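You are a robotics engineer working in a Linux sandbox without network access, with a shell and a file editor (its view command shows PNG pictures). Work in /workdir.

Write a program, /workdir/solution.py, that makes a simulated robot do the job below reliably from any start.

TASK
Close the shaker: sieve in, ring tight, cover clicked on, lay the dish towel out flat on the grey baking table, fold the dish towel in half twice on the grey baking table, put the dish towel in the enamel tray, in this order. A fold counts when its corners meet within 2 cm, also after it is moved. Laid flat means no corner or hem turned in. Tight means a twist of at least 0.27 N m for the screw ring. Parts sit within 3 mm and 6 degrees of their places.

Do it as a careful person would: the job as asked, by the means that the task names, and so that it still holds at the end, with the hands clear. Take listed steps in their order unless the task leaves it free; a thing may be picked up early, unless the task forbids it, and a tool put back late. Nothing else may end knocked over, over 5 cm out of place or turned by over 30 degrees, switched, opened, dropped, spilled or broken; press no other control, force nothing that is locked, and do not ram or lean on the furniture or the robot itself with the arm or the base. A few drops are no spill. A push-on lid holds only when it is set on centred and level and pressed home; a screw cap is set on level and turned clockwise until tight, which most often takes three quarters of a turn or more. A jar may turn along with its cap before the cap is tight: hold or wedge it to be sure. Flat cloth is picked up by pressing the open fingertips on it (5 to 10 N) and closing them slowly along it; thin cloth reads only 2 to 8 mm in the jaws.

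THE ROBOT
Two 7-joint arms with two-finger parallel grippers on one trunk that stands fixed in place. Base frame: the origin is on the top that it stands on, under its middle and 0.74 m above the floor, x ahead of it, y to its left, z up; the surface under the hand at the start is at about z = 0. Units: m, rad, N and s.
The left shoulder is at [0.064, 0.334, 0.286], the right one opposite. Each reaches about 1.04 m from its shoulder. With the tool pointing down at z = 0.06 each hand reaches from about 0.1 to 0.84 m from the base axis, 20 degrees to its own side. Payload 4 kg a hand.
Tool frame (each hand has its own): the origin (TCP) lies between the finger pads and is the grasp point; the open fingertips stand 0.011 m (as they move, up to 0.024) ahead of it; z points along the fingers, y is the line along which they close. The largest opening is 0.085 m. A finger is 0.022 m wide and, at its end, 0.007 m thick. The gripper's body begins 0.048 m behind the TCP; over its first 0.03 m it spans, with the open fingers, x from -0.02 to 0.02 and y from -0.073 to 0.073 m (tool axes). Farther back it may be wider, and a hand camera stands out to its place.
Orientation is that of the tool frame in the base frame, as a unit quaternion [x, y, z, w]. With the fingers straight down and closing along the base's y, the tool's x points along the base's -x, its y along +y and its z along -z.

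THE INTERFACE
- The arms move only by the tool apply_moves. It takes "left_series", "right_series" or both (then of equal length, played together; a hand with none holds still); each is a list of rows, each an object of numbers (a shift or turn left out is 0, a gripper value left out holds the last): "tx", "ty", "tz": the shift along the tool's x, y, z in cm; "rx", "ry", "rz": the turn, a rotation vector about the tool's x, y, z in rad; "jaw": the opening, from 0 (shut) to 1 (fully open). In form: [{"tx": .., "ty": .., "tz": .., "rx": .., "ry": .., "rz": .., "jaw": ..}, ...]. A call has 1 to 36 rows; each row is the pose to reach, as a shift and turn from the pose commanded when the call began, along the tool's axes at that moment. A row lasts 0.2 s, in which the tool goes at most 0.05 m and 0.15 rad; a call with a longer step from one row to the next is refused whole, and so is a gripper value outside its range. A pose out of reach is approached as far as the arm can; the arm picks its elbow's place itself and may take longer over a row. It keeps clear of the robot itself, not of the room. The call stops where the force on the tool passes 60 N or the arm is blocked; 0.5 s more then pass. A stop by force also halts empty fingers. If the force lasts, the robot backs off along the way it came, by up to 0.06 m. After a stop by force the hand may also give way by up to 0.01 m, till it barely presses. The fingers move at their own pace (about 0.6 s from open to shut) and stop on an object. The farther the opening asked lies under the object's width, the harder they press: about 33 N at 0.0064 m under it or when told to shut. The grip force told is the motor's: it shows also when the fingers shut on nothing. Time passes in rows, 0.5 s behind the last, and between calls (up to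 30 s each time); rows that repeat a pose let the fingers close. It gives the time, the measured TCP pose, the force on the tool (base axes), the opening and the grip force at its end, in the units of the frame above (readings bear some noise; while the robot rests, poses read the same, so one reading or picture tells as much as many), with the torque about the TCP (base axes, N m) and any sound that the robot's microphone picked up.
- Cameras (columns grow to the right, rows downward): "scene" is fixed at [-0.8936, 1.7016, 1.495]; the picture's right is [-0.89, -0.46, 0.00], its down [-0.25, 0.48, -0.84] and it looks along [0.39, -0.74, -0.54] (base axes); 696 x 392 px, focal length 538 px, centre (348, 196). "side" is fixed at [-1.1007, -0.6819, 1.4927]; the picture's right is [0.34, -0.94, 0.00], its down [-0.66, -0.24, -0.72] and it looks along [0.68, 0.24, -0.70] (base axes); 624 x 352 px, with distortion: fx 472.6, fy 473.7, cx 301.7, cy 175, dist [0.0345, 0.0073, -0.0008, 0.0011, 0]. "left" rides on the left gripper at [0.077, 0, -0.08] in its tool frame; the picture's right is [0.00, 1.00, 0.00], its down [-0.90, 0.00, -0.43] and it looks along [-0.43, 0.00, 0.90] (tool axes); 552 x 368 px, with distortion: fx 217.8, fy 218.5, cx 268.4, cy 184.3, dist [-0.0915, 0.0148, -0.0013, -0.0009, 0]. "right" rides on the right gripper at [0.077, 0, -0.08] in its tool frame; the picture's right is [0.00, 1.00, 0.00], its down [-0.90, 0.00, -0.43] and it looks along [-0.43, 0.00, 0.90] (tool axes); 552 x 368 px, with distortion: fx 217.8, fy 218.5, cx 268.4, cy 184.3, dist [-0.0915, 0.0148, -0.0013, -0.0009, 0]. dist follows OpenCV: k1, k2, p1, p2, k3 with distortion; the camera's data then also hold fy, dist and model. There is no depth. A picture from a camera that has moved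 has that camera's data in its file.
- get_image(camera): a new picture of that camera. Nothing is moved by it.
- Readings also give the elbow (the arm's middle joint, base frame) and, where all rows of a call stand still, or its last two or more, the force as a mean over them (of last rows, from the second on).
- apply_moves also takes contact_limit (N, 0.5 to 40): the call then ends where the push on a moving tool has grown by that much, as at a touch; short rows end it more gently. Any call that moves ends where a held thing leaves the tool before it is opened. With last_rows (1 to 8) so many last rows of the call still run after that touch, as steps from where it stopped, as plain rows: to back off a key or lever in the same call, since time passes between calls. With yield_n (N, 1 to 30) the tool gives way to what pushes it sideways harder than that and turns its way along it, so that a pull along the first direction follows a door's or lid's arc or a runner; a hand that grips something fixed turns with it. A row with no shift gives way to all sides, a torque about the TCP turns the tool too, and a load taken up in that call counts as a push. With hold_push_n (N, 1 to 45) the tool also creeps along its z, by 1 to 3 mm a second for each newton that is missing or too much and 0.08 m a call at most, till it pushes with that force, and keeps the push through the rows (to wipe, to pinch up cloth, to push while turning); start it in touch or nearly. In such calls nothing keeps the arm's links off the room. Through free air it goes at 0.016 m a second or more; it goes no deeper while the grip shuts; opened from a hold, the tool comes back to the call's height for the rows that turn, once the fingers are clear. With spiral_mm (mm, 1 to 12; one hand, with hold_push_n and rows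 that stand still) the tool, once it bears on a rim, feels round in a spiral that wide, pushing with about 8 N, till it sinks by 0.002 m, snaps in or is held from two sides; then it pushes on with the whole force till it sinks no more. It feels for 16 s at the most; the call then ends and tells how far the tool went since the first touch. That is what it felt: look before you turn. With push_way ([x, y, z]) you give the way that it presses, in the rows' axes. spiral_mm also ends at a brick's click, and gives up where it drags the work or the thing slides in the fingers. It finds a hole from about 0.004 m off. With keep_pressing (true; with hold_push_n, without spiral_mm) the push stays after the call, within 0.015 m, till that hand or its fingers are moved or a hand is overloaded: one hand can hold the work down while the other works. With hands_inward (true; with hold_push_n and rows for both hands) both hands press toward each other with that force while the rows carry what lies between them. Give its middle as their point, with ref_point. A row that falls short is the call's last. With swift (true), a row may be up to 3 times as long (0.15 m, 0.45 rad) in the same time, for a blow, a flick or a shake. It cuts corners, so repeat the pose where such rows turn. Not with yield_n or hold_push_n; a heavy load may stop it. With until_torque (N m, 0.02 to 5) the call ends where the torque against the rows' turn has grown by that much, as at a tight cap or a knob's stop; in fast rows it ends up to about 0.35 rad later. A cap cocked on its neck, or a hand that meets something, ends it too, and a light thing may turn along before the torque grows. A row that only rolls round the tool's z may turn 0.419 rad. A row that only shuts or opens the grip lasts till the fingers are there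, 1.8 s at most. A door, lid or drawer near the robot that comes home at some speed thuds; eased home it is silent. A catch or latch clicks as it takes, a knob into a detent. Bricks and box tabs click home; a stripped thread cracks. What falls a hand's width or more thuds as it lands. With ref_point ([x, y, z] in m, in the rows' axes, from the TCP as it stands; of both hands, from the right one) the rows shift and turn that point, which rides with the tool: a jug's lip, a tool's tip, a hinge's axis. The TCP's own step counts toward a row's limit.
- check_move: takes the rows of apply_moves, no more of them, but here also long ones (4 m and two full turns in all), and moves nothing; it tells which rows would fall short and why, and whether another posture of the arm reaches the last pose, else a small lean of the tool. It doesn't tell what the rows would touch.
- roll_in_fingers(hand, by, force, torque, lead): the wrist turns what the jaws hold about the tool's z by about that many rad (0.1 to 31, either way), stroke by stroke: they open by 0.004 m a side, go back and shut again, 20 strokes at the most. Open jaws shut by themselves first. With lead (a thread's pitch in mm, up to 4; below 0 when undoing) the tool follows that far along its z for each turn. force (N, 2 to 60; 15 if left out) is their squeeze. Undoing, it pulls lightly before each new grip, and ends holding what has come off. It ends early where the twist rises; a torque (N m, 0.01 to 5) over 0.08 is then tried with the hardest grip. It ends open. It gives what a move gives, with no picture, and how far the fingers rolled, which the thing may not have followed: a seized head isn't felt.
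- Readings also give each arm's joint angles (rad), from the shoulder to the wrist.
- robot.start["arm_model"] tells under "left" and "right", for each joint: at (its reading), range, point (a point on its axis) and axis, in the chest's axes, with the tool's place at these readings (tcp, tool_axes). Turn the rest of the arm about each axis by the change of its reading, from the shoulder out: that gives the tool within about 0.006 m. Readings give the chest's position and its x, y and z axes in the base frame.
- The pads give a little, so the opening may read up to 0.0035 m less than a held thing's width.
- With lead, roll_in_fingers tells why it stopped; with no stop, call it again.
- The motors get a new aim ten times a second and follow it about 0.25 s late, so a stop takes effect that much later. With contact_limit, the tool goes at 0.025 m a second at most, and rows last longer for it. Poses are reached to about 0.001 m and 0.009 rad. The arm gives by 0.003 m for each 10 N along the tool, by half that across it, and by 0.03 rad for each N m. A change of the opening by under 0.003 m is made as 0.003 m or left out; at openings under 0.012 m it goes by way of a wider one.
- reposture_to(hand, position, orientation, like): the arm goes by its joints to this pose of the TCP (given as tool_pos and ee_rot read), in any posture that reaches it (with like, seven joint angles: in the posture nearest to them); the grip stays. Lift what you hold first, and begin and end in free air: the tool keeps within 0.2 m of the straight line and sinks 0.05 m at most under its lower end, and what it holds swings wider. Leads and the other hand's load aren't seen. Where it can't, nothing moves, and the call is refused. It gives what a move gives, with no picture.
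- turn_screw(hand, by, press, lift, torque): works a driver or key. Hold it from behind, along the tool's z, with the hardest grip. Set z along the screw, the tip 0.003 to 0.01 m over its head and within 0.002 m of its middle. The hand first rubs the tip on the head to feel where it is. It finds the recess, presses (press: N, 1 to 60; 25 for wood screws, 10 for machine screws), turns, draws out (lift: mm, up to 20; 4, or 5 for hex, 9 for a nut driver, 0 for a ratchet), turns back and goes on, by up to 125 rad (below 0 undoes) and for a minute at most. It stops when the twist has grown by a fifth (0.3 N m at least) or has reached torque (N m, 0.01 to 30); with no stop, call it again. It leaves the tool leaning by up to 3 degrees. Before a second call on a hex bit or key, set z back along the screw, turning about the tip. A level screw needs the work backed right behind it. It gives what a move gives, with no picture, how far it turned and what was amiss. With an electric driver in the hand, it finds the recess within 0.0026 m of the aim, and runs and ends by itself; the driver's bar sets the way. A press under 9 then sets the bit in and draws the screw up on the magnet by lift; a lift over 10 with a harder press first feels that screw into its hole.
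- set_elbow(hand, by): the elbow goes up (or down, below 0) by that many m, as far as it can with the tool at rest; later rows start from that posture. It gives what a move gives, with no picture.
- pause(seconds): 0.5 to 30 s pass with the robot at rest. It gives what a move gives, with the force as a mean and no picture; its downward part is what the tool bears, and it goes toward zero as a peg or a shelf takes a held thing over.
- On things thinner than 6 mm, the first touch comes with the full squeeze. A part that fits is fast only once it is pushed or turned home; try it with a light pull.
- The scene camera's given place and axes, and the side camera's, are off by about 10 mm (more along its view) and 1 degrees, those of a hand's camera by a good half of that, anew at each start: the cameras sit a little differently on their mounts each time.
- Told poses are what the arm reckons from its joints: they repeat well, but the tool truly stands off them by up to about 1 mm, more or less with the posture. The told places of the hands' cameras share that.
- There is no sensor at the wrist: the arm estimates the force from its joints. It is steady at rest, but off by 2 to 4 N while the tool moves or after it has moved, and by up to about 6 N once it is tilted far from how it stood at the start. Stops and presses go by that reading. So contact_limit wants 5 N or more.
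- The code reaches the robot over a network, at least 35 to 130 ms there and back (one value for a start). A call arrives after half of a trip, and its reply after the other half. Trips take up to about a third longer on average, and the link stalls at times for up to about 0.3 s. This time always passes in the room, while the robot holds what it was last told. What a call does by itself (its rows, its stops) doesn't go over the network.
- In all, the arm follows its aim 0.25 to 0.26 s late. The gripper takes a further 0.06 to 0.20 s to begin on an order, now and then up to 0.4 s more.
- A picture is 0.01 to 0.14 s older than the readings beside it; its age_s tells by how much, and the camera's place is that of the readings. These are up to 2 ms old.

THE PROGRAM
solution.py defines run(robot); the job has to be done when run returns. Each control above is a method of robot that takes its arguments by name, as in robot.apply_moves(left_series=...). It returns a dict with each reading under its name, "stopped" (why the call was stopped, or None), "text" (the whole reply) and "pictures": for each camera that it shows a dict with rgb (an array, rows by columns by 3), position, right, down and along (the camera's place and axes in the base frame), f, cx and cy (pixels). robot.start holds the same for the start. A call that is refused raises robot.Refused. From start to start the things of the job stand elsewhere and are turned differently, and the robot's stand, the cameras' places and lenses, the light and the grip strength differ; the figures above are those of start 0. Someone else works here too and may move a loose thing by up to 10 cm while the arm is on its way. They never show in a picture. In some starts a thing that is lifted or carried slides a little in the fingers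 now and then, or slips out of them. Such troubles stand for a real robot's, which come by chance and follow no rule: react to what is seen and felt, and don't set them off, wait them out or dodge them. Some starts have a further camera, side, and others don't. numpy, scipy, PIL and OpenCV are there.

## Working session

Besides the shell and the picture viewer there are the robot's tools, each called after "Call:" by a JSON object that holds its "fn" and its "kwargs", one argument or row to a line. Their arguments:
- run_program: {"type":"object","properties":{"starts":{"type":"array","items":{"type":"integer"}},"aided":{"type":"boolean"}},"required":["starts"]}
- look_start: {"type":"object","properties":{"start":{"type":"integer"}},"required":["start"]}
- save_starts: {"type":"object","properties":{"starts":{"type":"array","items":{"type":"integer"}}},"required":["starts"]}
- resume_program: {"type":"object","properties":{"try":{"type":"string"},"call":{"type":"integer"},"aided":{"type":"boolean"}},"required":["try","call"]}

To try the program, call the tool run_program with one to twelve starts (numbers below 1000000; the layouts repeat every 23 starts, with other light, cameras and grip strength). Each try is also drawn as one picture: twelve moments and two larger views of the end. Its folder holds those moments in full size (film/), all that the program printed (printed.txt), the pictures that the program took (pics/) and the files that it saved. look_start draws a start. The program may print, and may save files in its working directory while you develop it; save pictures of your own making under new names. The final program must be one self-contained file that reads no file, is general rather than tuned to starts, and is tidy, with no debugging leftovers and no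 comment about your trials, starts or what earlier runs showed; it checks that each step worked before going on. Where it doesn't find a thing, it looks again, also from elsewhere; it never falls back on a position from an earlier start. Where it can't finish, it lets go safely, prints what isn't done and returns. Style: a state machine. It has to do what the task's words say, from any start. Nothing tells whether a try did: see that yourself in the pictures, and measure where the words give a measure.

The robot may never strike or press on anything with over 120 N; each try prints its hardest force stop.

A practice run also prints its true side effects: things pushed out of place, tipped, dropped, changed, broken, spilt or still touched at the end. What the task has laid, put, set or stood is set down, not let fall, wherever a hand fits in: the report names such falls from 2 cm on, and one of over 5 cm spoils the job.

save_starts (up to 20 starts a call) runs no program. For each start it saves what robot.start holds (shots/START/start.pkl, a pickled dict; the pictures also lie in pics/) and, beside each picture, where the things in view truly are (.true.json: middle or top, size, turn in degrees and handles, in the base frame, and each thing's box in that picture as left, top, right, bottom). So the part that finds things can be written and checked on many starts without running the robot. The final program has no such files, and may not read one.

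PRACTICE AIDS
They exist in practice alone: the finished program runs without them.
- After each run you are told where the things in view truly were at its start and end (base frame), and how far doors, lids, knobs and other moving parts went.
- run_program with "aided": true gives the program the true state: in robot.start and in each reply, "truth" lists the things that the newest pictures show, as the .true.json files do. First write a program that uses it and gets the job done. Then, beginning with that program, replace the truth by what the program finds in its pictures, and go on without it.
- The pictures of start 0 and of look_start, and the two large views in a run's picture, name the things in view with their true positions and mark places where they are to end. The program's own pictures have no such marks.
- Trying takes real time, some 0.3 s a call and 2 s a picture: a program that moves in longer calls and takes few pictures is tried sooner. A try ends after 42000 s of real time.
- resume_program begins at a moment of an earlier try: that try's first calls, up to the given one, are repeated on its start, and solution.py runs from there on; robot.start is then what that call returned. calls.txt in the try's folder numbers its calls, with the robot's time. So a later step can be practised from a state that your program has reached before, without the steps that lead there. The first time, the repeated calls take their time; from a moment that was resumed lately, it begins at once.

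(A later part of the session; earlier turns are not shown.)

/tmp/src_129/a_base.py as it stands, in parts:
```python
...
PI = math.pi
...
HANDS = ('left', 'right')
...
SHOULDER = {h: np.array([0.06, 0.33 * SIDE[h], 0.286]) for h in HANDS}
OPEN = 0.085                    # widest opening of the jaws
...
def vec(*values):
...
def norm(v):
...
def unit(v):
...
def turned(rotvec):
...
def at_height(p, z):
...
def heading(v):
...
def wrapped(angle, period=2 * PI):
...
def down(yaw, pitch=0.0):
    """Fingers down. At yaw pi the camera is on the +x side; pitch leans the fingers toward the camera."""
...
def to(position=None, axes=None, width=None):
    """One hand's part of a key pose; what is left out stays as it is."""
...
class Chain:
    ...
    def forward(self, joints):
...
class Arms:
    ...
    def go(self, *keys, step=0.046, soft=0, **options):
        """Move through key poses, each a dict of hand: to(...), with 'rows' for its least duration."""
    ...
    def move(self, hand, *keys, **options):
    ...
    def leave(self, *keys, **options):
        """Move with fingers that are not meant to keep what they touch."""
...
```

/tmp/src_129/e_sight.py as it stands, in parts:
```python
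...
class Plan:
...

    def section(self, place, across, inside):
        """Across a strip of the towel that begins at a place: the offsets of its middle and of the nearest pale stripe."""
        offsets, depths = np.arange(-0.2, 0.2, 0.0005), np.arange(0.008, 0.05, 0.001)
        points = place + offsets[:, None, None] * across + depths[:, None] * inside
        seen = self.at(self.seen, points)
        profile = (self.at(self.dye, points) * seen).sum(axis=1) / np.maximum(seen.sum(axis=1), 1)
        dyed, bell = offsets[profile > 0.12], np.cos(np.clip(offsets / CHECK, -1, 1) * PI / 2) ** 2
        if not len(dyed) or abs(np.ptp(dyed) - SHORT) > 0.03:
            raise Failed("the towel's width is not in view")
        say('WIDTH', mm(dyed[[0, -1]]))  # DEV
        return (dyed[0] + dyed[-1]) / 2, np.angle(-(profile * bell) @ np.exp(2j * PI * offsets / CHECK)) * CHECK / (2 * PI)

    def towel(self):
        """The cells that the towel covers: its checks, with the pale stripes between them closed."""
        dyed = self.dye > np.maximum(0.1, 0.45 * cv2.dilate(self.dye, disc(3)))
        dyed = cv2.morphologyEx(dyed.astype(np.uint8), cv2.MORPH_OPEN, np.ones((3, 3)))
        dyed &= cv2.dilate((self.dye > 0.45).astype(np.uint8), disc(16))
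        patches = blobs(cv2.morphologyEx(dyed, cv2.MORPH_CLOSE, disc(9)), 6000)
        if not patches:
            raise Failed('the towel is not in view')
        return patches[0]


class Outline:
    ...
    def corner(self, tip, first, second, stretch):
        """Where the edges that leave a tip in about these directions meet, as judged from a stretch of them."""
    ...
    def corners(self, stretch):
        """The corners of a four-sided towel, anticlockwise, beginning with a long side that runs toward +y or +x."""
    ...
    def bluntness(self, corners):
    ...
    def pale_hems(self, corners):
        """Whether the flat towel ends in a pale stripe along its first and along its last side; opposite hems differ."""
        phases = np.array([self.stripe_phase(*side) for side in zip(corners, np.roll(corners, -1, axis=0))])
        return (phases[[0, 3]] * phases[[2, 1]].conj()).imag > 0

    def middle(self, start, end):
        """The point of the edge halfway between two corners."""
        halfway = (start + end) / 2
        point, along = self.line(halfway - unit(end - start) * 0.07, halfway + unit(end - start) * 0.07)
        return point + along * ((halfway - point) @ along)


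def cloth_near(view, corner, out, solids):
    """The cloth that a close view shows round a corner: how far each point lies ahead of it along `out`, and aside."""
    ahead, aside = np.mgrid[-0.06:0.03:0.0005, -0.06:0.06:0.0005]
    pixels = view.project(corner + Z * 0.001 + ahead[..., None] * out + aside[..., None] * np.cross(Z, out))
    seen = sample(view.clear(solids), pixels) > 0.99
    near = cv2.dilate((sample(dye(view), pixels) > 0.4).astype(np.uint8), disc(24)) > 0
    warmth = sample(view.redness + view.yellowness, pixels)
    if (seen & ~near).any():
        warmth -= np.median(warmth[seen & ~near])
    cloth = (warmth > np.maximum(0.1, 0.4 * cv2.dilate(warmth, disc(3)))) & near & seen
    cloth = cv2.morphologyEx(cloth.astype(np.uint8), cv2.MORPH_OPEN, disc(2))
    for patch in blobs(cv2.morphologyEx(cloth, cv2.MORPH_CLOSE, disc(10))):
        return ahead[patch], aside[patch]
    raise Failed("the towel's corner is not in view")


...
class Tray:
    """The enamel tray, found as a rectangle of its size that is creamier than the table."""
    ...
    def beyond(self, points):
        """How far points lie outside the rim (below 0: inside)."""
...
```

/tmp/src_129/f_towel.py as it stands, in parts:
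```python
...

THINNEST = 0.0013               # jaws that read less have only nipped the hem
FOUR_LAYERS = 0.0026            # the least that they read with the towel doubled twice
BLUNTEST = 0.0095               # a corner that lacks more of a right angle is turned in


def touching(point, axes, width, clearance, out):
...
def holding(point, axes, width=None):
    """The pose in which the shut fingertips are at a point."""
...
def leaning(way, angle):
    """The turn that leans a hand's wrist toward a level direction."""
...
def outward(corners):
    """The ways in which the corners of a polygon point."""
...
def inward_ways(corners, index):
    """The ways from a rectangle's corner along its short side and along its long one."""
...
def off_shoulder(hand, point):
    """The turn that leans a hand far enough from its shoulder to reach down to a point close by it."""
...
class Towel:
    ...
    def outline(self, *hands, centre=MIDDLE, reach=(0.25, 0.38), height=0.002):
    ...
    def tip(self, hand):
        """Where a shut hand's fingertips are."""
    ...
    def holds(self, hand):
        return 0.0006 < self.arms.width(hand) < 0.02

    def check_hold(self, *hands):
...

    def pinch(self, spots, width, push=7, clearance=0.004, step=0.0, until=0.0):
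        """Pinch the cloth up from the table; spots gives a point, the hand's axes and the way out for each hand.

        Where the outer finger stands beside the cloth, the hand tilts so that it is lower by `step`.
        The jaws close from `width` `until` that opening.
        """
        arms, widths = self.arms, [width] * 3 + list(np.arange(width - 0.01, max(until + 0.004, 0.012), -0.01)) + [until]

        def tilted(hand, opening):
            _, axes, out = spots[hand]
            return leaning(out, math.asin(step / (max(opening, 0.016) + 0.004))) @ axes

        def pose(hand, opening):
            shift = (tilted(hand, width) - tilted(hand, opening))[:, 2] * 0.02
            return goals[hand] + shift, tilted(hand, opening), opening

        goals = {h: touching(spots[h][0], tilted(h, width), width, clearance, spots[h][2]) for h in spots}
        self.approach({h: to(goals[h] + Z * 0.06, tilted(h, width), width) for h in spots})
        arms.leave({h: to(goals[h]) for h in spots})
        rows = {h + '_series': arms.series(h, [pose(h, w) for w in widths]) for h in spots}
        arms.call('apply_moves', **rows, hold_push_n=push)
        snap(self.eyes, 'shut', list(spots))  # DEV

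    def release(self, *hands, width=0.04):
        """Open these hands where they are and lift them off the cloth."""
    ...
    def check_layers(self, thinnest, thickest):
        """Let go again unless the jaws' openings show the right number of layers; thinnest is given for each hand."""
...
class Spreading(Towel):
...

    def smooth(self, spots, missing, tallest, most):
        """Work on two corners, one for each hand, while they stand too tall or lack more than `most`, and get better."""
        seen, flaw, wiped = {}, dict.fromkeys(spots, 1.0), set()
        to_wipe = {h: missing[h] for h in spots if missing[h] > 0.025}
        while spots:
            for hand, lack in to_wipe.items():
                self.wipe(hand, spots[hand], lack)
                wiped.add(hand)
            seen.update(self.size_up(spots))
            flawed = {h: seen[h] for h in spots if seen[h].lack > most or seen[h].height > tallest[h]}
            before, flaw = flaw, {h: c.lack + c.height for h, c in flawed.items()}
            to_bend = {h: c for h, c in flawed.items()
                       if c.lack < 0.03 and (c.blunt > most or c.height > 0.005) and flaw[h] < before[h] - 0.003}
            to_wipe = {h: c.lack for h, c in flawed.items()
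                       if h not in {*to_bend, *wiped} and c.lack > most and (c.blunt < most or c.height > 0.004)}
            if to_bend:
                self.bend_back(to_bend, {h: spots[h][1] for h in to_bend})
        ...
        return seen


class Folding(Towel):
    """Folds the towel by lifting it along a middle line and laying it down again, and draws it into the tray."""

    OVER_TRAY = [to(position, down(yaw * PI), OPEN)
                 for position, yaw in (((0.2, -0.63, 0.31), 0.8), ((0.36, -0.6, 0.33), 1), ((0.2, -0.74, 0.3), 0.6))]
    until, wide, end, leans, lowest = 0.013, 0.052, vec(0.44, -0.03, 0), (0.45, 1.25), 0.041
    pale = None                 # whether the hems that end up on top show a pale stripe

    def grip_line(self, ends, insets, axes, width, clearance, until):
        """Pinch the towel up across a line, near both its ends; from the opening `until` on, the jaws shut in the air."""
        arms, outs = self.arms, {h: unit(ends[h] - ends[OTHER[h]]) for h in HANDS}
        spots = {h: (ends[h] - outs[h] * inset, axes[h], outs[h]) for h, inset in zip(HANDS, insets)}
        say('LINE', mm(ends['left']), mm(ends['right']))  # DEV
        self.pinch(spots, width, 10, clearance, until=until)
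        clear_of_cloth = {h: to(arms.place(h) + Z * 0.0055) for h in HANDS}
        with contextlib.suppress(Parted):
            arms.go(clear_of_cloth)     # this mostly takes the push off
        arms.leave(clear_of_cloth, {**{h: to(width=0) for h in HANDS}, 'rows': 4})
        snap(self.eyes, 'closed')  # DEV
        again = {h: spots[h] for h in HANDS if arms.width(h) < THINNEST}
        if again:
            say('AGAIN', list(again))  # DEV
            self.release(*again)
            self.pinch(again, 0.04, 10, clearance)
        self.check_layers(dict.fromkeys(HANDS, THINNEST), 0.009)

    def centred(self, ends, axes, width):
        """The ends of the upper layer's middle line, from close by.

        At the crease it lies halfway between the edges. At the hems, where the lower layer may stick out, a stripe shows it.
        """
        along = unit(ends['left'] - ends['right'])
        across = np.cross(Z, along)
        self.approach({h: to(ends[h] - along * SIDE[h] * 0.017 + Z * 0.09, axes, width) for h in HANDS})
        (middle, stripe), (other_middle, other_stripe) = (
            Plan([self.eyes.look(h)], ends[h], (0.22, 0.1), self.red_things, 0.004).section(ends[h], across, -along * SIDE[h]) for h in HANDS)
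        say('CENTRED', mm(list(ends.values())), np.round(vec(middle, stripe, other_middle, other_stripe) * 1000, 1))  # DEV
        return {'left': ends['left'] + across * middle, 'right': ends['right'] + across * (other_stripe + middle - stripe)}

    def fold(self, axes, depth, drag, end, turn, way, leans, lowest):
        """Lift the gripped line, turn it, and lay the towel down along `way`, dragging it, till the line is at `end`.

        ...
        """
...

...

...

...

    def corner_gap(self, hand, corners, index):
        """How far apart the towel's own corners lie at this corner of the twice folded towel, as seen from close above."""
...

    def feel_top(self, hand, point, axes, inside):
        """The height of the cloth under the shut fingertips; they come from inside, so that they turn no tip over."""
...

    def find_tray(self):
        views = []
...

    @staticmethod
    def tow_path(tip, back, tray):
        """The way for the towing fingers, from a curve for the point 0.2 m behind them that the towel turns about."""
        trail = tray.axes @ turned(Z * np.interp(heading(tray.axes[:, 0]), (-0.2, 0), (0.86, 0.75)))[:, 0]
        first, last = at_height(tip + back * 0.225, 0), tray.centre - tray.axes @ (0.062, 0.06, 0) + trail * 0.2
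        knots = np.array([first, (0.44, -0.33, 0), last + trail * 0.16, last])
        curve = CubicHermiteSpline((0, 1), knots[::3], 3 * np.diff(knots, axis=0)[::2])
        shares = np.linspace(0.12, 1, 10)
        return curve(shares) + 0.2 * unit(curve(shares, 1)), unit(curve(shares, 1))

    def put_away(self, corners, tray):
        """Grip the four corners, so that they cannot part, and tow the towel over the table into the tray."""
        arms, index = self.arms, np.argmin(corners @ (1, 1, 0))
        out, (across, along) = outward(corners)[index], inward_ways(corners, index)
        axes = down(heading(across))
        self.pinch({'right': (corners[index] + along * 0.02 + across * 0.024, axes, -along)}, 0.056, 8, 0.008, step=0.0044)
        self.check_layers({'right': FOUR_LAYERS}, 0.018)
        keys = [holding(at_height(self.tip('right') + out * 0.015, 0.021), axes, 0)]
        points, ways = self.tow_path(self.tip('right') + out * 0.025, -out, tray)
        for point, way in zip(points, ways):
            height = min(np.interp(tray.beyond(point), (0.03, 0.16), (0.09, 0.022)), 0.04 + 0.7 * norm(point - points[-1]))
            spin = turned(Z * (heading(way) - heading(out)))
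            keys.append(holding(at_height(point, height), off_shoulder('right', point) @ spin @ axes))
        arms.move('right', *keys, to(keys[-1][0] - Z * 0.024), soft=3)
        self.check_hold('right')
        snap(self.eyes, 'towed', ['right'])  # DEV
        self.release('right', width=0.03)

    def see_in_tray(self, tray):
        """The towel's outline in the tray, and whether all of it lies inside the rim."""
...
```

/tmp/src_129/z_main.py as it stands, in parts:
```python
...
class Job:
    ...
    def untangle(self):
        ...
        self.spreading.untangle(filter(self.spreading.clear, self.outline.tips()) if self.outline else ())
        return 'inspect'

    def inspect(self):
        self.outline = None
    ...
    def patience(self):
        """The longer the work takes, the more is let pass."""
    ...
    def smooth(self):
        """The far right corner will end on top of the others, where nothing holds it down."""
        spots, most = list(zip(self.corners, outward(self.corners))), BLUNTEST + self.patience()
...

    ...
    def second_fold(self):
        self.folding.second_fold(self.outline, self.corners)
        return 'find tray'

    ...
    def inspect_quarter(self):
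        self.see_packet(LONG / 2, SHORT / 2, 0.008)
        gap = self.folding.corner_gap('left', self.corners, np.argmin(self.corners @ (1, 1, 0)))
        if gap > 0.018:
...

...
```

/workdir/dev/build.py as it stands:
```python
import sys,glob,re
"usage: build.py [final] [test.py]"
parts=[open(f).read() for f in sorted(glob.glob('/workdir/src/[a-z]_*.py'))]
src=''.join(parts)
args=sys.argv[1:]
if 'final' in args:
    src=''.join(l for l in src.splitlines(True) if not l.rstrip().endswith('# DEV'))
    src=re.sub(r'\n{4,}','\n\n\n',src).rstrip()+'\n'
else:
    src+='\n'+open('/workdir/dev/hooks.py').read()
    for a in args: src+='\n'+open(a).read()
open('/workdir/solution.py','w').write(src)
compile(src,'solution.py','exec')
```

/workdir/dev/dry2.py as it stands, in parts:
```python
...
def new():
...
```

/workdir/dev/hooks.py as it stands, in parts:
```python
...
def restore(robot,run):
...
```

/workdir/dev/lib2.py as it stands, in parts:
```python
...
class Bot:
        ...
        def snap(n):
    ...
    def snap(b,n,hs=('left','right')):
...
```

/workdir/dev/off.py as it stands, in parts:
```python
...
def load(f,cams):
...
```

```bash
cd /workdir; cat > /tmp/tr.py <<'EOF'
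import glob,json,pickle,re
out={}
for s in range(23):
    for f in glob.glob(f'shots/{s}/pics/*.true.json'):
        d=json.load(open(f)); d=d if isinstance(d,list) else d.get('things',d)
        for t in d:
            if isinstance(t,dict) and t.get('name')=='enamel tray': out[s]=t
for s,t in out.items(): print(s,t.get('centre'),(t.get('yaw')+180)%180-90,t.get('size'))
pickle.dump([(t['centre'][:2],(t['yaw']+180)%180-90) for t in out.values()],open('/tmp/trays.pkl','wb'))
EOF
python3 /tmp/tr.py; grep -h "TRAY\|INSIDE" runs/11[39]_*/log.txt runs/12*/log.txt | cut -c1-60 | head -60
```

```text
0 [0.156, -0.574, 0.014] -13.0 [0.25, 0.31, 0.028]
1 [0.174, -0.555, 0.014] -1.0 [0.25, 0.31, 0.028]
2 [0.171, -0.57, 0.014] -22.0 [0.25, 0.31, 0.028]
3 [0.129, -0.594, 0.014] 0.0 [0.25, 0.31, 0.028]
4 [0.133, -0.55, 0.014] -10.0 [0.25, 0.31, 0.028]
6 [0.133, -0.656, 0.014] 20.0 [0.25, 0.31, 0.028]
7 [0.185, -0.639, 0.014] -7.0 [0.25, 0.31, 0.028]
9 [0.172, -0.652, 0.014] 19.0 [0.25, 0.31, 0.028]
11 [0.138, -0.6, 0.014] -21.0 [0.25, 0.31, 0.028]
13 [0.177, -0.62, 0.014] 11.0 [0.25, 0.31, 0.028]
15 [0.149, -0.6, 0.014] -8.0 [0.25, 0.31, 0.028]
16 [0.158, -0.66, 0.014] 22.0 [0.25, 0.31, 0.028]
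18 [0.133, -0.56, 0.014] -1.0 [0.25, 0.31, 0.028]
20 [0.138, -0.641, 0.014] 5.0 [0.25, 0.31, 0.028]
21 [0.182, -0.64, 0.014] 27.0 [0.25, 0.31, 0.028]
TRAY [0.158, -0.659, 0.0] 22 0.7039
TRAY [0.161, -0.659, 0.0] 22 0.6663
INSIDE -0.0172 True
TRAY [0.161, -0.659, 0.0] 22 0.6663
TRAY [0.176, -0.659, 0.0] 26 0.7237
TRAY [0.176, -0.662, 0.0] 26 0.6765
INSIDE -0.0225 True
TRAY [0.176, -0.662, 0.0] 26 0.6765
TRAY [0.134, -0.56, 0.0] -2 0.7201
TRAY [0.134, -0.56, 0.0] -2 0.6692
INSIDE -0.0118 True
TRAY [0.134, -0.56, 0.0] -2 0.6692
TRAY [0.179, -0.641, 0.0] 28 0.7284
TRAY [0.179, -0.641, 0.0] 28 0.6558
INSIDE -0.0101 True
TRAY [0.179, -0.641, 0.0] 28 0.6558
TRAY [0.167, -0.662, 0.0] 2 0.7021
TRAY [0.167, -0.662, 0.0] 2 0.6017
INSIDE -0.0051 True
TRAY [0.167, -0.662, 0.0] 2 0.6017
TRAY [0.158, -0.575, 0.0] -12 0.6871
TRAY [0.17, -0.569, 0.0] -22 0.773
TRAY [0.17, -0.569, 0.0] -22 0.7626
TRAY [0.17, -0.569, 0.0] -22 0.7046
INSIDE -0.006 True
TRAY [0.17, -0.569, 0.0] -22 0.7046
TRAY [0.158, -0.659, 0.0] 22 0.7137
TRAY [0.158, -0.662, 0.0] 22 0.6701
INSIDE -0.0155
TRAY [0.176, -0.659, 0.0] 26 0.7139
TRAY [0.176, -0.659, 0.0] 26 0.7192
TRAY [0.176, -0.659, 0.0] 26 0.6265
INSIDE 0.0018
TRAY [0.134, -0.56, 0.0] -2 0.7169
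TRAY [0.134, -0.56, 0.0] -2 0.7167
TRAY [0.179, -0.641, 0.0] 28 0.7291
TRAY [0.179, -0.641, 0.0] 28 0.6797
INSIDE -0.0121
TRAY [0.167, -0.662, 0.0] 2 0.6994
TRAY [0.158, -0.575, 0.0] -12 0.6841
TRAY [0.158, -0.575, 0.0] -12 0.6521
INSIDE -0.0139
TRAY [0.173, -0.554, 0.0] -2 0.7692
TRAY [0.176, -0.554, 0.0] -2 0.7011
INSIDE -0.0074
TRAY [0.173, -0.554, 0.0] -2 0.7735
TRAY [0.134, -0.551, 0.0] -10 0.7383
TRAY [0.134, -0.551, 0.0] -10 0.7322
TRAY [0.179, -0.641, 0.0] 28 0.7251
TRAY [0.179, -0.641, 0.0] 28 0.6044
INSIDE 0.0083
TRAY [0.179, -0.641, 0.0] 28 0.7251
TRAY [0.179, -0.641, 0.0] 28 0.6008
INSIDE 0.0272
TRAY [0.182, -0.641, 0.0] 28 0.7228
TRAY [0.179, -0.641, 0.0] 28 0.6584
INSIDE -0.017
TRAY [0.179, -0.641, 0.0] 28 0.722
TRAY [0.179, -0.641, 0.0] 28 0.7226
```

```bash
cd /workdir; cat > /tmp/ed.py <<'EOF'
import re
p='src/f_towel.py'; s=open(p).read()
def rep(a,b):
    global s
    assert s.count(a)==1,(s.count(a),a)
    s=s.replace(a,b)
def cut(a,b,new):
    global s
    i=s.index(a); j=s.index(b,i); s=s[:i]+new+s[j:]
rep("step=0.0, until=0.0):","step=0.0, anchored=False):")
rep("        The jaws close from `width` `until` that opening.\n","        If anchored, the inner finger stays where it is, and so does the cloth behind it.\n")
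rep("list(np.arange(width - 0.01, max(until + 0.004, 0.012), -0.01)) + [until]","list(np.arange(width - 0.01, 0.012, -0.01)) + [0]")
rep("[:, 2] * 0.02\n","[:, 2] * 0.02 - anchored * spots[hand][2] * (width - opening) / 2\n")
rep("def smooth(self, spots, missing, tallest, most):","def smooth(self, spots, missing, most):")
rep("seen[h].height > tallest[h]}","seen[h].height > TALLEST}")
rep("BLUNTEST = 0.0095               # a corner that lacks more of a right angle is turned in\n","BLUNTEST = 0.0095               # a corner that lacks more of a right angle is turned in\nTALLEST = 0.009                 # a corner that stands up higher is bent back\n")
cut('class Folding(Towel):','    def corner_gap(','''class Folding(Towel):
    """Folds the towel by carrying one edge over onto the opposite one, and draws it into the tray."""

    DEPTH = 0.033               # how much of the cloth's edge the jaws take in
    OVER_TRAY = [to(position, down(yaw * PI), OPEN)
                 for position, yaw in (((0.2, -0.63, 0.31), 0.8), ((0.36, -0.6, 0.33), 1), ((0.2, -0.74, 0.3), 0.6))]
    pale = None                 # whether the hems that end up on top show a pale stripe

    def scoop(self, edges, layers, thinnest):
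        """Turn up edges of the cloth between the jaws; edges gives a point, the hand's axes and the way out for each hand."""
        arms, width = self.arms, self.DEPTH + 0.013
        spots = {h: (point + out * (width / 2 - self.DEPTH), axes, out) for h, (point, axes, out) in edges.items()}
        self.pinch(spots, width, 8, 0.004 + 0.001 * layers, step=0.0011 * layers, anchored=True)
        arms.leave({h: holding(at_height(self.tip(h) - out * 0.003, 0.018), axes, 0) for h, (_, axes, out) in edges.items()})
        snap(self.eyes, 'lifted', list(edges))  # DEV
        self.check_layers(dict.fromkeys(edges, thinnest), 0.011 + 0.002 * layers)

    def fold(self, edge, goal, insets, pitches, lean, layers, thinnest):
        """Carry an edge over onto another; each is given by its corners for the left hand and the right one.

        The hands hold it `insets` from these corners, keep their pitches and, to let it fall forward, end with a lean.
        """
        arms, shares = self.arms, vec(norm(edge[0] - edge[1]) - insets[0], insets[1])[:, None]
        ways = [unit(left - right) for left, right in (edge, goal)]
        starts, ends = edge[1] + shares * ways[0], goal[1] + shares * ways[1]
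        way = unit((ends - starts).sum(axis=0))
        yaws = heading(way) + PI / 2 + wrapped(vec(*map(heading, ways)) - heading(way) - PI / 2, PI)
        yaws += PI * (way[1] < -0.7)
        self.scoop({h: (start, down(yaws[0], pitch), -way) for h, start, pitch in zip(HANDS, starts, pitches)}, layers, thinnest)
        radius = norm(ends - starts).mean() / 2 - self.DEPTH
        starts, ends = starts + way * self.DEPTH, ends - way * self.DEPTH

        def both(share, z, lean, ahead=0.0, width=0):
            return {h: holding(at_height(start + (end - start) * share + way * ahead, z),
                               leaning(way, lean) @ down(np.interp(share, (0, 1), yaws), pitch), width)
                    for h, start, end, pitch in zip(HANDS, starts, ends, pitches)}

        arc = (0.15, 0.44), (0.35, 0.74), (0.55, 0.81), (0.775, 0.66), (0.9, 0.37), (0.97, 0.16)
        arms.go(*[both(u, rise * radius, lean * max(0, 2 * u - 1)) for u, rise in arc], both(1, 0.01 + 0.001 * layers, lean), soft=3)
        self.check_hold(*HANDS)
        snap(self.eyes, 'landed')  # DEV
        arms.leave({**both(1, 0.02, lean, 0.008, 0.04), 'rows': 3})
        snap(self.eyes, 'open', ['right'])  # DEV
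        arms.leave(both(1, 0.07, lean - 0.18, 0.028, None))

    def first_fold(self, outline, corners):
        """The left hem goes onto the right one."""
        self.pale = outline.pale_hems(corners)
        pitches = np.interp(corners[:, 0].max(), (0.64, 0.695), (0, 0.4)), np.interp(corners[:, 0].min(), (0.28, 0.33), (-0.16, 0))
        self.fold(corners[[1, 2]], corners[[0, 3]], (0.035, 0.035), pitches, 0.18, 1, 0)

    def second_fold(self, corners):
        """The near hems go onto the far ones; the four corners end up on the right."""
        near, far = (pair[np.argsort(-pair[:, 1])] for pair in corners[np.argsort(corners[:, 0])].reshape(2, 2, 3))
        pitch = np.interp(norm((near[1] - SHOULDER['right'])[:2]), (0.22, 0.28), (0.3, 0))
        self.fold(near, far, (0.045, 0.035), (pitch, pitch), min(0.18, (0.685 - far[:, 0].max()) / 0.33), 2, THINNEST)

''')
cut('    def feel_top(','    def find_tray(','')
cut('    @staticmethod\n    def tow_path','    def see_in_tray(','''    @staticmethod
    def tow_path(tip, ahead, tray):
        """The way for the towing fingers, from a curve for the point 0.2 m behind them that the towel turns about."""
        trail = tray.axes @ turned(Z * np.interp(heading(tray.axes[:, 0]), (-0.2, 0), (0.86, 0.75)))[:, 0]
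        ends = at_height(tip - ahead * 0.2, 0), tray.centre - tray.axes @ (0.062, 0.06, 0) + trail * 0.2
        curve, shares = CubicHermiteSpline((0, 1), ends, (ahead * 0.72, trail * -0.48)), np.linspace(0.06, 1, 14)
        return curve(shares) + 0.2 * unit(curve(shares, 1)), unit(curve(shares, 1))

    def put_away(self, corners, tray):
        """Grip the four corners, so that they cannot part, and tow the towel over the table into the tray."""
        arms, index = self.arms, np.argmax(corners @ (1, -1, 0))
        corner, (across, along) = corners[index], inward_ways(corners, index)
        pitch, ahead = np.interp(corner[0], (0.635, 0.695), (0, 0.45)), unit(corner - corners[index - 2])
        self.scoop({'right': (corner + across * 0.028, down(heading(across), pitch), -along)}, 4, FOUR_LAYERS)
        points, ways = self.tow_path(self.tip('right'), ahead, tray)
        keys = []
        for point, way in zip(points, ways):
            height = min(np.interp(tray.beyond(point), (0.03, 0.16), (0.09, 0.022)), 0.04 + 0.7 * norm(point - points[-1]))
            axes = down(heading(across) + heading(way) - heading(ahead), pitch * np.interp(point[0], (0.45, 0.6), (0, 1)))
            keys.append(holding(at_height(point, height), off_shoulder('right', point) @ axes, 0))
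        arms.move('right', *keys, to(keys[-1][0] - Z * 0.024), soft=3)
        self.check_hold('right')
        snap(self.eyes, 'towed', ['right'])  # DEV
        self.release('right', width=0.04)

''')
open(p,'w').write(s)

p='src/z_main.py'; s=open(p).read()
cut('        """The far right corner will end','        return \'inspect\'\n\n    def square_up','''        spots, missing = list(zip(self.corners, outward(self.corners))), self.outline.bluntness(self.corners)
        flaws, most = np.zeros(4, bool), BLUNTEST + self.patience()
        for hem in ({'left': 1, 'right': 0}, {'left': 2, 'right': 3}):
            seen = self.spreading.smooth(*({h: values[i] for h, i in hem.items()} for values in (spots, missing)), most)
            for hand, index in hem.items():
                flaws[index] = seen[hand].lack > most
        self.flaws = flaws
''')
rep("self.folding.second_fold(self.outline, self.corners)","self.folding.second_fold(self.corners)")
rep("self.folding.corner_gap('left', self.corners, np.argmin(self.corners @ (1, 1, 0)))","self.folding.corner_gap('right', self.corners, np.argmax(self.corners @ (1, -1, 0)))")
open(p,'w').write(s)

p='src/e_sight.py'; s=open(p).read()
cut('    def section(','    def towel(','')
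cut('    def middle(','\n\ndef cloth_near','')
s=s.replace("""        \"\"\"Whether the flat towel ends in a pale stripe along its first and along its last side; opposite hems differ.\"\"\"""","""        \"\"\"Whether the flat towel ends in a pale stripe along its near and along its right side; opposite hems differ.\"\"\"""")
rep("return (phases[[0, 3]] * phases[[2, 1]].conj()).imag > 0\n\n","return (phases[[2, 3]] * phases[[0, 1]].conj()).imag > 0\n")
open(p,'w').write(s)
EOF
python3 /tmp/ed.py; grep -n -A8 "def pale_hems" src/e_sight.py; cat dev/dry3.py; grep -n "^ *10[3-6] \|^10[3-6]" runs/119_start205/calls.txt | cut -c1-100; grep -B6 -m1 "STATE first fold" runs/119_start211/log.txt | cut -c1-200
```

```text
167:    def pale_hems(self, corners):
168-        """Whether the flat towel ends in a pale stripe along its near and along its right side; opposite hems differ."""
169-        phases = np.array([self.stripe_phase(*side) for side in zip(corners, np.roll(corners, -1, axis=0))])
170-        return (phases[[2, 3]] * phases[[0, 1]].conj()).imag > 0
171-
172-
173-def cloth_near(view, corner, out, solids):
174-    """The cloth that a close view shows round a corner: how far each point lies ahead of it along `out`, and aside."""
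175-    ahead, aside = np.mgrid[-0.06:0.03:0.0005, -0.06:0.06:0.0005]
exec(open('/workdir/dev/dry2.py').read().split("for d,n in")[0])
job=new(); o=outline('113_start205',188); job.folding.survey=lambda h:o; job.inspect_half(); job.folding.centred=lambda e,a,w:e
print(job.second_fold(),[job.folding.tip(h) for h in HANDS])
class T: centre=vec(0.18,-0.64,0); axes=turned(Z*0.49); HALF=Tray.HALF; beyond=Tray.beyond
job.folding.put_away(np.array([[296,-115,0],[540,-134,0],[553,40,0],[320,66,0]])/1000,T()); print(job.folding.tip('right'))
103:103 170.6 s get_image
104:104 170.7 s get_image
105:105 174.7 s apply_moves
106:106 175.6 s apply_moves
107 pic p107l
108 pic p108r
GAPS survey (334 -257 3) (324 230 1) (663 245 1) (678 -247 4) 01:487 32:492 03:344 12:339 02:600 13:594 1.0
RECT [[677, -251], [666, 242], [324, 231], [342, -260]] sides [493, 343, 491, 335] bulge 6 skew 1 blunt [4, 2, 7, 3]
STATE inspect corners call 108 t 179.4
RECT [[678, -249], [667, 243], [324, 232], [344, -257]] sides [492, 343, 490, 334] bulge 6 skew 2 blunt [3, 3, 8, 0]
STATE first fold call 108 t 179.4
```

```bash
cd /workdir; cat > /tmp/ed.py <<'EOF'
p='src/f_towel.py'; s=open(p).read()
def rep(a,b):
    global s
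    assert s.count(a)==1,(s.count(a),a)
    s=s.replace(a,b)
def cut(a,b,new):
    global s
    i=s.index(a); j=s.index(b,i); s=s[:i]+new+s[j:]
rep("THINNEST = 0.0013 ","EMPTY = 0.0006                  # jaws that read less hold nothing\nTHINNEST = 0.0013 ")
rep("return 0.0006 < self.arms.width(hand)","return EMPTY < self.arms.width(hand)")
cut("    def fold(self","        arc = (0.15",'''    def fold(self, edge, goal, insets, grips, lean, layers, thinnest):
        """Carry an edge over onto another; each is given by its corners for the left hand and the right one.

        The hands hold it `insets` from these corners; grips are their axes for an edge along x.
        They end with a lean, so that the edge falls forward out of the jaws.
        """
        arms, spans = self.arms, vec(norm(edge[0] - edge[1]) - insets[0], insets[1])[:, None]
        lines = [unit(left - right) for left, right in (edge, goal)]
        starts, ends, yaws = edge[1] + spans * lines[0], goal[1] + spans * lines[1], [heading(line) for line in lines]
        way, radius = unit((ends - starts).sum(axis=0)), norm(ends - starts).mean() / 2 - self.DEPTH
        self.scoop({h: (start, turned(Z * yaws[0]) @ grip, -way) for h, start, grip in zip(HANDS, starts, grips)}, layers, thinnest)
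        starts, ends = starts + way * self.DEPTH, ends - way * self.DEPTH

        def both(share, z, lean, ahead=0.0, width=0):
            turn = leaning(way, lean) @ turned(Z * np.interp(share, (0, 1), yaws))
            return {h: holding(at_height(start + (end - start) * share + way * ahead, z), turn @ grip, width)
                    for h, start, end, grip in zip(HANDS, starts, ends, grips)}

''')
rep("(0.035, 0.035), pitches, 0.18, 1, 0)","(0.035, 0.035), [down(PI, pitch) for pitch in pitches], 0.18, 1, EMPTY)")
rep("""        pitch = np.interp(norm((near[1] - SHOULDER['right'])[:2]), (0.22, 0.28), (0.3, 0))
        self.fold(near, far, (0.045, 0.035), (pitch, pitch),""","""        grip = down(0, np.interp(norm((near[1] - SHOULDER['right'])[:2]), (0.22, 0.28), (0.3, 0)))
        self.fold(near, far, (0.045, 0.035), (grip, grip),""")
open(p,'w').write(s)
EOF
python3 /tmp/ed.py; cat dev/dry2.py | head -40
```

```text
import sys,glob,pickle,numpy as np,os,random
exec(open('/workdir/dev/dry.py').read().split("job=Job(Fake())")[0])
def view(f):
    p=pickle.load(open(f,'rb')); cam=Camera(); cam.mount,cam.grey=p['mount'],p['grey']; h=p['cam']; LL=p['last']
    return View(p,cam,(np.array(LL[h+'_tool_pos']),Rot.from_quat(LL[h+'_ee_rot']).as_matrix(),LL[h+'_gripper_width']))
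def outline(d,n):
    return Outline(Plan([view('/workdir/runs/%s/p%03d%s.pkl'%(d,k,h)) for k,h in((n-1,'l'),(n,'r'))],Towel.MIDDLE,(0.25,0.38),[RING.solid(vec(0.196,0.125,0.087),Z)]))
def new():
    job=Job(Fake()); job.spreading,job.folding=[k(job.arms,job.eyes,Board(vec(0.135,0.16,0,0.1,0.125)),[]) for k in (Spreading,Folding)]; return job
random.choice=lambda l:l[-1]
for d,n in (('118_start400',254),('118_start405',292),('118_start408',290),('118_start411',320)):
    job=new(); o=outline(d,n); job.spreading.survey=lambda:o; print(job.inspect(),job.first_fold(),job.folding.pale)
for n in (434,452,470,488,506):
    job=new(); o=outline('118_start409',n); job.spreading.survey=lambda:o; x=0.64 if n in(434,470,506) else 0.34
    job.spreading.last_held=[vec(x,.23,.013),vec(x,-.23,.013)]; print(job.inspect(),[t.place[:2] for t in job.hem],job.spread(),job.spreading.last_held)
```

```bash
cd /workdir; cat > dev/dry3.py <<'EOF'
exec(open('/workdir/dev/dry2.py').read().split("for d,n in")[0])
for d,n in (('119_start211',108),('119_start209',209),('119_start205',104)):
    job=new(); o=outline(d,n); job.spreading.survey=lambda:o; print(job.inspect(),job.first_fold(),job.folding.pale,[job.folding.tip(h).round(3) for h in HANDS])
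for far in (0.63,0.66,0.693):
    job=new(); c=np.array([[far,-.245,0],[far-.005,0,0],[far-.342,-0.005,0],[far-.337,-.25,0]])
    job.folding.second_fold(c); print([job.folding.tip(h).round(3) for h in HANDS])
    class T: centre=vec(0.18,-0.64,0); axes=turned(Z*0.49); HALF=Tray.HALF; beyond=Tray.beyond
    job.folding.put_away(np.array([[far,-.245,0],[far-.005,0,0],[far-.172,-0.005,0],[far-.168,-.25,0]]),T()); print(job.folding.tip('right').round(3))
EOF
cat > dev/t.py <<'EOF'
def run(robot):
    job=restore(robot,'119_start211')
    job.stop=('take out','inspect','untangle')
    job.inspect()
    job.run('first fold')
EOF
python3 dev/build.py dev/t.py; mkdir -p /tmp/dry; cd /tmp/dry; python3 /workdir/dev/dry3.py 2>&1 | tail -20; sed -n 1,30p /workdir/dev/dry.py | cut -c1-160 | head -24
```

```text
[array([ 0.621, -0.045,  0.07 ]), array([ 0.624, -0.21 ,  0.07 ])]
[ 0.154 -0.722  0.076]
[array([ 0.651, -0.045,  0.07 ]), array([ 0.654, -0.21 ,  0.07 ])]
[ 0.154 -0.722  0.076]
Traceback (most recent call last):
  File "/workdir/dev/dry3.py", line 6, in <module>
    job.folding.second_fold(c); print([job.folding.tip(h).round(3) for h in HANDS])
    ~~~~~~~~~~~~~~~~~~~~~~~^^^
  File "/workdir/solution.py", line 1791, in second_fold
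    self.fold(near, far, (0.045, 0.035), (grip, grip), min(0.18, (0.685 - far[:, 0].max()) / 0.33), 2, THINNEST)
    ~~~~~~~~~^^^^^^^^^^^^^^^^^^^^^^^^^^^^^^^^^^^^^^^^^^^^^^^^^^^^^^^^^^^^^^^^^^^^^^^^^^^^^^^^^^^^^^^^^^^^^^^^^^^
  File "/workdir/solution.py", line 1777, in fold
    arms.leave({**both(1, 0.02, lean, 0.008, 0.04), 'rows': 3})
    ~~~~~~~~~~^^^^^^^^^^^^^^^^^^^^^^^^^^^^^^^^^^^^^^^^^^^^^^^^^
  File "/workdir/solution.py", line 246, in leave
    return self.go(*keys, **options)
           ~~~~~~~^^^^^^^^^^^^^^^^^^
  File "/workdir/solution.py", line 222, in go
    raise Failed(f'the {h} hand would come too near the furniture')
solution.Failed: the left hand would come too near the furniture
import sys,glob,pickle,numpy as np,os,random
os.makedirs('/tmp/dry',exist_ok=True); os.chdir('/tmp/dry'); sys.path.insert(0,'/workdir')
import solution as S
from solution import *
class Fake:
    class Refused(Exception): pass
    def __init__(s):
        s.start=pickle.load(open('/workdir/shots/0/start.pkl','rb')); s.r={k:v for k,v in s.start.items() if k not in('pictures',)}; s.r['text']=''; s.r['stoppe
        for h in HANDS: s.r[h+'_tool_pos']=Towel.SURVEY[h][0].tolist(); s.r[h+'_ee_rot']=Rot.from_matrix(Towel.SURVEY[h][1]).as_quat().tolist()
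    def apply_moves(s,**k):
        s.r=dict(s.r)
        for h in HANDS:
            rows=k.get(h+'_series')
            if rows:
                R=Rot.from_quat(s.r[h+'_ee_rot']); w=rows[-1]
                s.r[h+'_tool_pos']=(np.array(s.r[h+'_tool_pos'])+R.apply([w['tx'],w['ty'],w['tz']])/100).tolist(); s.r[h+'_ee_rot']=(R*Rot.from_rotvec([w['rx'],
                for w in rows:
                    if 'jaw' in w: s.r[h+'_gripper_width']=max(w['jaw']*OPEN,random.choice([0.0012,0.0017,0.002,0.0035,0.0035]))
        s.r['time']+=1; return s.r
    def get_image(s,camera): return {'pictures':{camera:pickle.load(open('/workdir/runs/110_start211/p002l.pkl','rb'))},'text':''}
S.keep=lambda *a,**k:None
job=Job(Fake()); job.spreading,job.folding=[k(job.arms,job.eyes,Board(vec(0.135,0.16,0,0.1,0.125)),[]) for k in (Spreading,Folding)]
job.corners=np.array([[.67,-.245,0],[.67,.245,0],[.333,.245,0],[.333,-.245,0]])
class O:
```

```bash
cd /workdir; cat > /tmp/ed.py <<'EOF'
p='src/f_towel.py'; s=open(p).read()
def rep(a,b):
    global s
    assert s.count(a)==1,(s.count(a),a)
    s=s.replace(a,b)
rep("grips, lean, layers, thinnest):","grips, draw, layers, thinnest):")
rep("        They end with a lean, so that the edge falls forward out of the jaws.\n","        They first draw the towel back, which takes out its slack, and end leaning ahead, so that the edge falls forward.\n")
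rep("starts, ends = starts + way * self.DEPTH, ends - way * self.DEPTH","starts, ends, lean = starts + way * (self.DEPTH - draw), ends - way * (self.DEPTH + draw), 0.15")
rep("        arc = (0.15","        arms.go(both(0, 0.016, 0), step=0.01)\n        snap(self.eyes, 'drawn', ['right'])  # DEV\n        arc = (0.15")
rep("for pitch in pitches], 0.18, 1, EMPTY)","for pitch in pitches], 0.01, 1, EMPTY)")
rep("(grip, grip), min(0.18, (0.685 - far[:, 0].max()) / 0.33), 2, THINNEST)","(grip, grip), draw, 2, THINNEST)")
rep("""        grip = down(0, np.interp(norm((near[1] - SHOULDER['right'])[:2]), (0.22, 0.28), (0.3, 0)))
""","""        draw = max(0.005, far[:, 0].max() - 0.635)     # the hands need room at the wall
        grip = down(0, np.interp(norm((near[1] - X * draw - SHOULDER['right'])[:2]), (0.2, 0.26), (0.3, 0)))
""")
rep("lean - 0.18, 0.028","0, 0.028")
rep("""        pitch, ahead = np.interp(corner[0], (0.635, 0.695), (0, 0.45)), unit(corner - corners[index - 2])
        self.scoop({'right': (corner + across * 0.028, down(heading(across), pitch), -along)}, 4, FOUR_LAYERS)
""","""        axes, ahead = down(heading(across), np.interp(corner[0], (0.64, 0.7), (0, 0.45))), unit(corner - corners[index - 2])
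        self.scoop({'right': (corner + across * 0.028, axes, -along)}, 4, FOUR_LAYERS)
""")
rep("""            axes = down(heading(across) + heading(way) - heading(ahead), pitch * np.interp(point[0], (0.45, 0.6), (0, 1)))
            keys.append(holding(at_height(point, height), off_shoulder('right', point) @ axes, 0))
""","""            axes = off_shoulder('right', point) @ down(heading(across) + heading(way) - heading(ahead))
            keys.append(holding(at_height(point, height), axes, 0))
""")
open(p,'w').write(s)
EOF
python3 /tmp/ed.py; python3 dev/build.py dev/t.py; cd /tmp/dry; python3 /workdir/dev/dry3.py 2>&1 | tail -20
```

```text
    job.folding.put_away(np.array([[far,-.245,0],[far-.005,0,0],[far-.172,-0.005,0],[far-.168,-.25,0]]),T()); print(job.folding.tip('right').round(3))
    ~~~~~~~~~~~~~~~~~~~~^^^^^^^^^^^^^^^^^^^^^^^^^^^^^^^^^^^^^^^^^^^^^^^^^^^^^^^^^^^^^^^^^^^^^^^^^^^^^^^^^^^^
  File "/workdir/solution.py", line 1833, in put_away
    self.scoop({'right': (corner + across * 0.028, axes, -along)}, 4, FOUR_LAYERS)
    ~~~~~~~~~~^^^^^^^^^^^^^^^^^^^^^^^^^^^^^^^^^^^^^^^^^^^^^^^^^^^^^^^^^^^^^^^^^^^^
  File "/workdir/solution.py", line 1750, in scoop
    self.pinch(spots, width, 8, 0.004 + 0.001 * layers, step=0.0011 * layers, anchored=True)
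    ~~~~~~~~~~^^^^^^^^^^^^^^^^^^^^^^^^^^^^^^^^^^^^^^^^^^^^^^^^^^^^^^^^^^^^^^^^^^^^^^^^^^^^^^
  File "/workdir/solution.py", line 1512, in pinch
    self.approach({h: to(goals[h] + Z * 0.06, tilted(h, width), width) for h in spots})
    ~~~~~~~~~~~~~^^^^^^^^^^^^^^^^^^^^^^^^^^^^^^^^^^^^^^^^^^^^^^^^^^^^^^^^^^^^^^^^^^^^^^
  File "/workdir/solution.py", line 1452, in approach
    arms.leave(part)
    ~~~~~~~~~~^^^^^^
  File "/workdir/solution.py", line 246, in leave
    return self.go(*keys, **options)
           ~~~~~~~^^^^^^^^^^^^^^^^^^
  File "/workdir/solution.py", line 222, in go
    raise Failed(f'the {h} hand would come too near the furniture')
solution.Failed: the right hand would come too near the furniture
```

```bash
cd /workdir; sed -i 's/np.interp(corner\[0\], (0.64, 0.7), (0, 0.45))/np.interp(corner[0], (0.635, 0.69), (0, 0.5))/' src/f_towel.py; sed -i 's/    job.folding.put_away/    far-=0.025; job.folding.put_away/' dev/dry3.py; python3 dev/build.py dev/t.py; cd /tmp/dry; python3 /workdir/dev/dry3.py 2>&1 | tail -20
```

```text
inspect corners inspect half [ True  True] [array([ 0.646, -0.237,  0.07 ]), array([ 0.38 , -0.237,  0.07 ])]
inspect corners inspect half [ True  True] [array([ 0.644, -0.253,  0.07 ]), array([ 0.372, -0.263,  0.07 ])]
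[array([ 0.616, -0.045,  0.07 ]), array([ 0.619, -0.21 ,  0.07 ])]
[ 0.154 -0.722  0.076]
[array([ 0.626, -0.045,  0.07 ]), array([ 0.629, -0.21 ,  0.07 ])]
[ 0.154 -0.722  0.076]
[array([ 0.626, -0.046,  0.07 ]), array([ 0.629, -0.211,  0.07 ])]
Traceback (most recent call last):
  File "/workdir/dev/dry3.py", line 8, in <module>
    far-=0.025; job.folding.put_away(np.array([[far,-.245,0],[far-.005,0,0],[far-.172,-0.005,0],[far-.168,-.25,0]]),T()); print(job.folding.tip('right').round(3))
                ~~~~~~~~~~~~~~~~~~~~^^^^^^^^^^^^^^^^^^^^^^^^^^^^^^^^^^^^^^^^^^^^^^^^^^^^^^^^^^^^^^^^^^^^^^^^^^^^^^^^^^^^
  File "/workdir/solution.py", line 1840, in put_away
    arms.move('right', *keys, to(keys[-1][0] - Z * 0.024), soft=3)
    ~~~~~~~~~^^^^^^^^^^^^^^^^^^^^^^^^^^^^^^^^^^^^^^^^^^^^^^^^^^^^^
  File "/workdir/solution.py", line 237, in move
    return self.go(*[{hand: key} for key in keys], **options)
           ~~~~~~~^^^^^^^^^^^^^^^^^^^^^^^^^^^^^^^^^^^^^^^^^^^
  File "/workdir/solution.py", line 222, in go
    raise Failed(f'the {h} hand would come too near the furniture')
solution.Failed: the right hand would come too near the furniture
```

```bash
cd /workdir; cat > /tmp/ed.py <<'EOF'
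p='src/f_towel.py'; s=open(p).read()
def rep(a,b):
    global s
    assert s.count(a)==1,(s.count(a),a)
    s=s.replace(a,b)
rep("""        axes, ahead = down(heading(across), np.interp(corner[0], (0.635, 0.69), (0, 0.5))), unit(corner - corners[index - 2])
        self.scoop({'right': (corner + across * 0.028, axes, -along)}, 4, FOUR_LAYERS)
""","""        pitch, ahead = np.interp(corner[0], (0.64, 0.69), (0, 0.5)), unit(corner - corners[index - 2])
        self.scoop({'right': (corner + across * 0.028, down(heading(across), pitch), -along)}, 4, FOUR_LAYERS)
""")
rep("""            axes = off_shoulder('right', point) @ down(heading(across) + heading(way) - heading(ahead))
            keys.append(holding(at_height(point, height), axes, 0))
""","""            axes = down(heading(across) + heading(way) - heading(ahead), np.interp(point[0], (0.45, 0.6), (0, pitch)))
            keys.append(holding(at_height(point, height), off_shoulder('right', point) @ axes, 0))
""")
open(p,'w').write(s)
EOF
python3 /tmp/ed.py; python3 dev/build.py dev/t.py; cd /tmp/dry; python3 /workdir/dev/dry3.py 2>&1 | tail -3
```

```text
[ 0.154 -0.722  0.076]
[array([ 0.626, -0.046,  0.07 ]), array([ 0.629, -0.211,  0.07 ])]
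[ 0.154 -0.722  0.076]
```

Call:
{"fn": "resume_program", "kwargs": {
  "try": "119_start211",
  "call": 106,
  "aided": true
}}

```text
start 211: the program ran to its end; ended at 203 s after 20 calls; force stops 0; side effects: none; picture: runs/130_start211/film.png
truly, at the start (base frame, m): sieve top middle [0.263, 0.229, 0.018], turned -85.0 degrees; screw ring middle [0.047, 0.229, 0.02], turned -90.0 degrees; dust cover middle [0.08, 0.115, 0.019], turned -90.0 degrees; dish towel middle [0.193, -0.237, 0.025], its own corners [[0.267, -0.345, 0.001], [0.157, -0.23, 0.001], [0.082, -0.209, 0.013], [0.257, -0.311, 0.041]], 16% lying open; grey baking table top [0.33, -0.23, 0.0], turned 90.0 degrees; towel tray top [0.133, -0.55, 0.004], turned -100.0 degrees; shaker can middle [0.195, 0.125, 0.055], turned -90.0 degrees
truly, at the end (base frame, m): sieve top middle [0.263, 0.229, 0.018], turned -85.0 degrees; screw ring middle [0.047, 0.229, 0.02], turned -90.0 degrees; dust cover middle [0.08, 0.115, 0.019], turned -90.0 degrees; dish towel middle [0.49, -0.129, 0.003], its own corners [[0.333, -0.25, 0.004], [0.3, -0.19, 0.003], [0.635, -0.153, 0.004], [0.678, -0.237, 0.004]], 51% lying open; grey baking table top [0.33, -0.23, 0.0], turned 90.0 degrees; towel tray top [0.133, -0.55, 0.004], turned -100.0 degrees; shaker can middle [0.195, 0.125, 0.055], turned -90.0 degrees; small drying board middle [0.135, 0.16, 0.006], turned -90.0 degrees; enamel tray middle [0.133, -0.55, 0.014], turned -100.0 degrees
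truly, parts that move: pink mailer right outer wall turns from 90 (shut) to 0 (open) degrees: -0 at the start, -0 to -0 on the way, -0 at the end; pink mailer right front ear turns from 90 (shut) to 0 (open) degrees: -0 at the start, -0 to -0 on the way, -0 at the end; pink mailer right inner wall turns from 90 (shut) to 0 (open) degrees: 0 at the start, 0 to 0 on the way, 0 at the end; pink mailer front wall turns from 90 (shut) to 0 (open) degrees: 0 at the start, 0 to 0 on the way, 0 at the end; pink mailer left inner wall turns from 90 (shut) to 0 (open) degrees: 0 at the start, 0 to 0 on the way, 0 at the end; pink mailer left outer wall turns from 90 (shut) to 0 (open) degrees: 0 at the start, 0 to 0 on the way, 0 at the end; pink mailer left front ear turns from 90 (shut) to 0 (open) degrees: -0 at the start, -0 to -0 on the way, -0 at the end
first fold, at 196 s: a pose was out of reach
```

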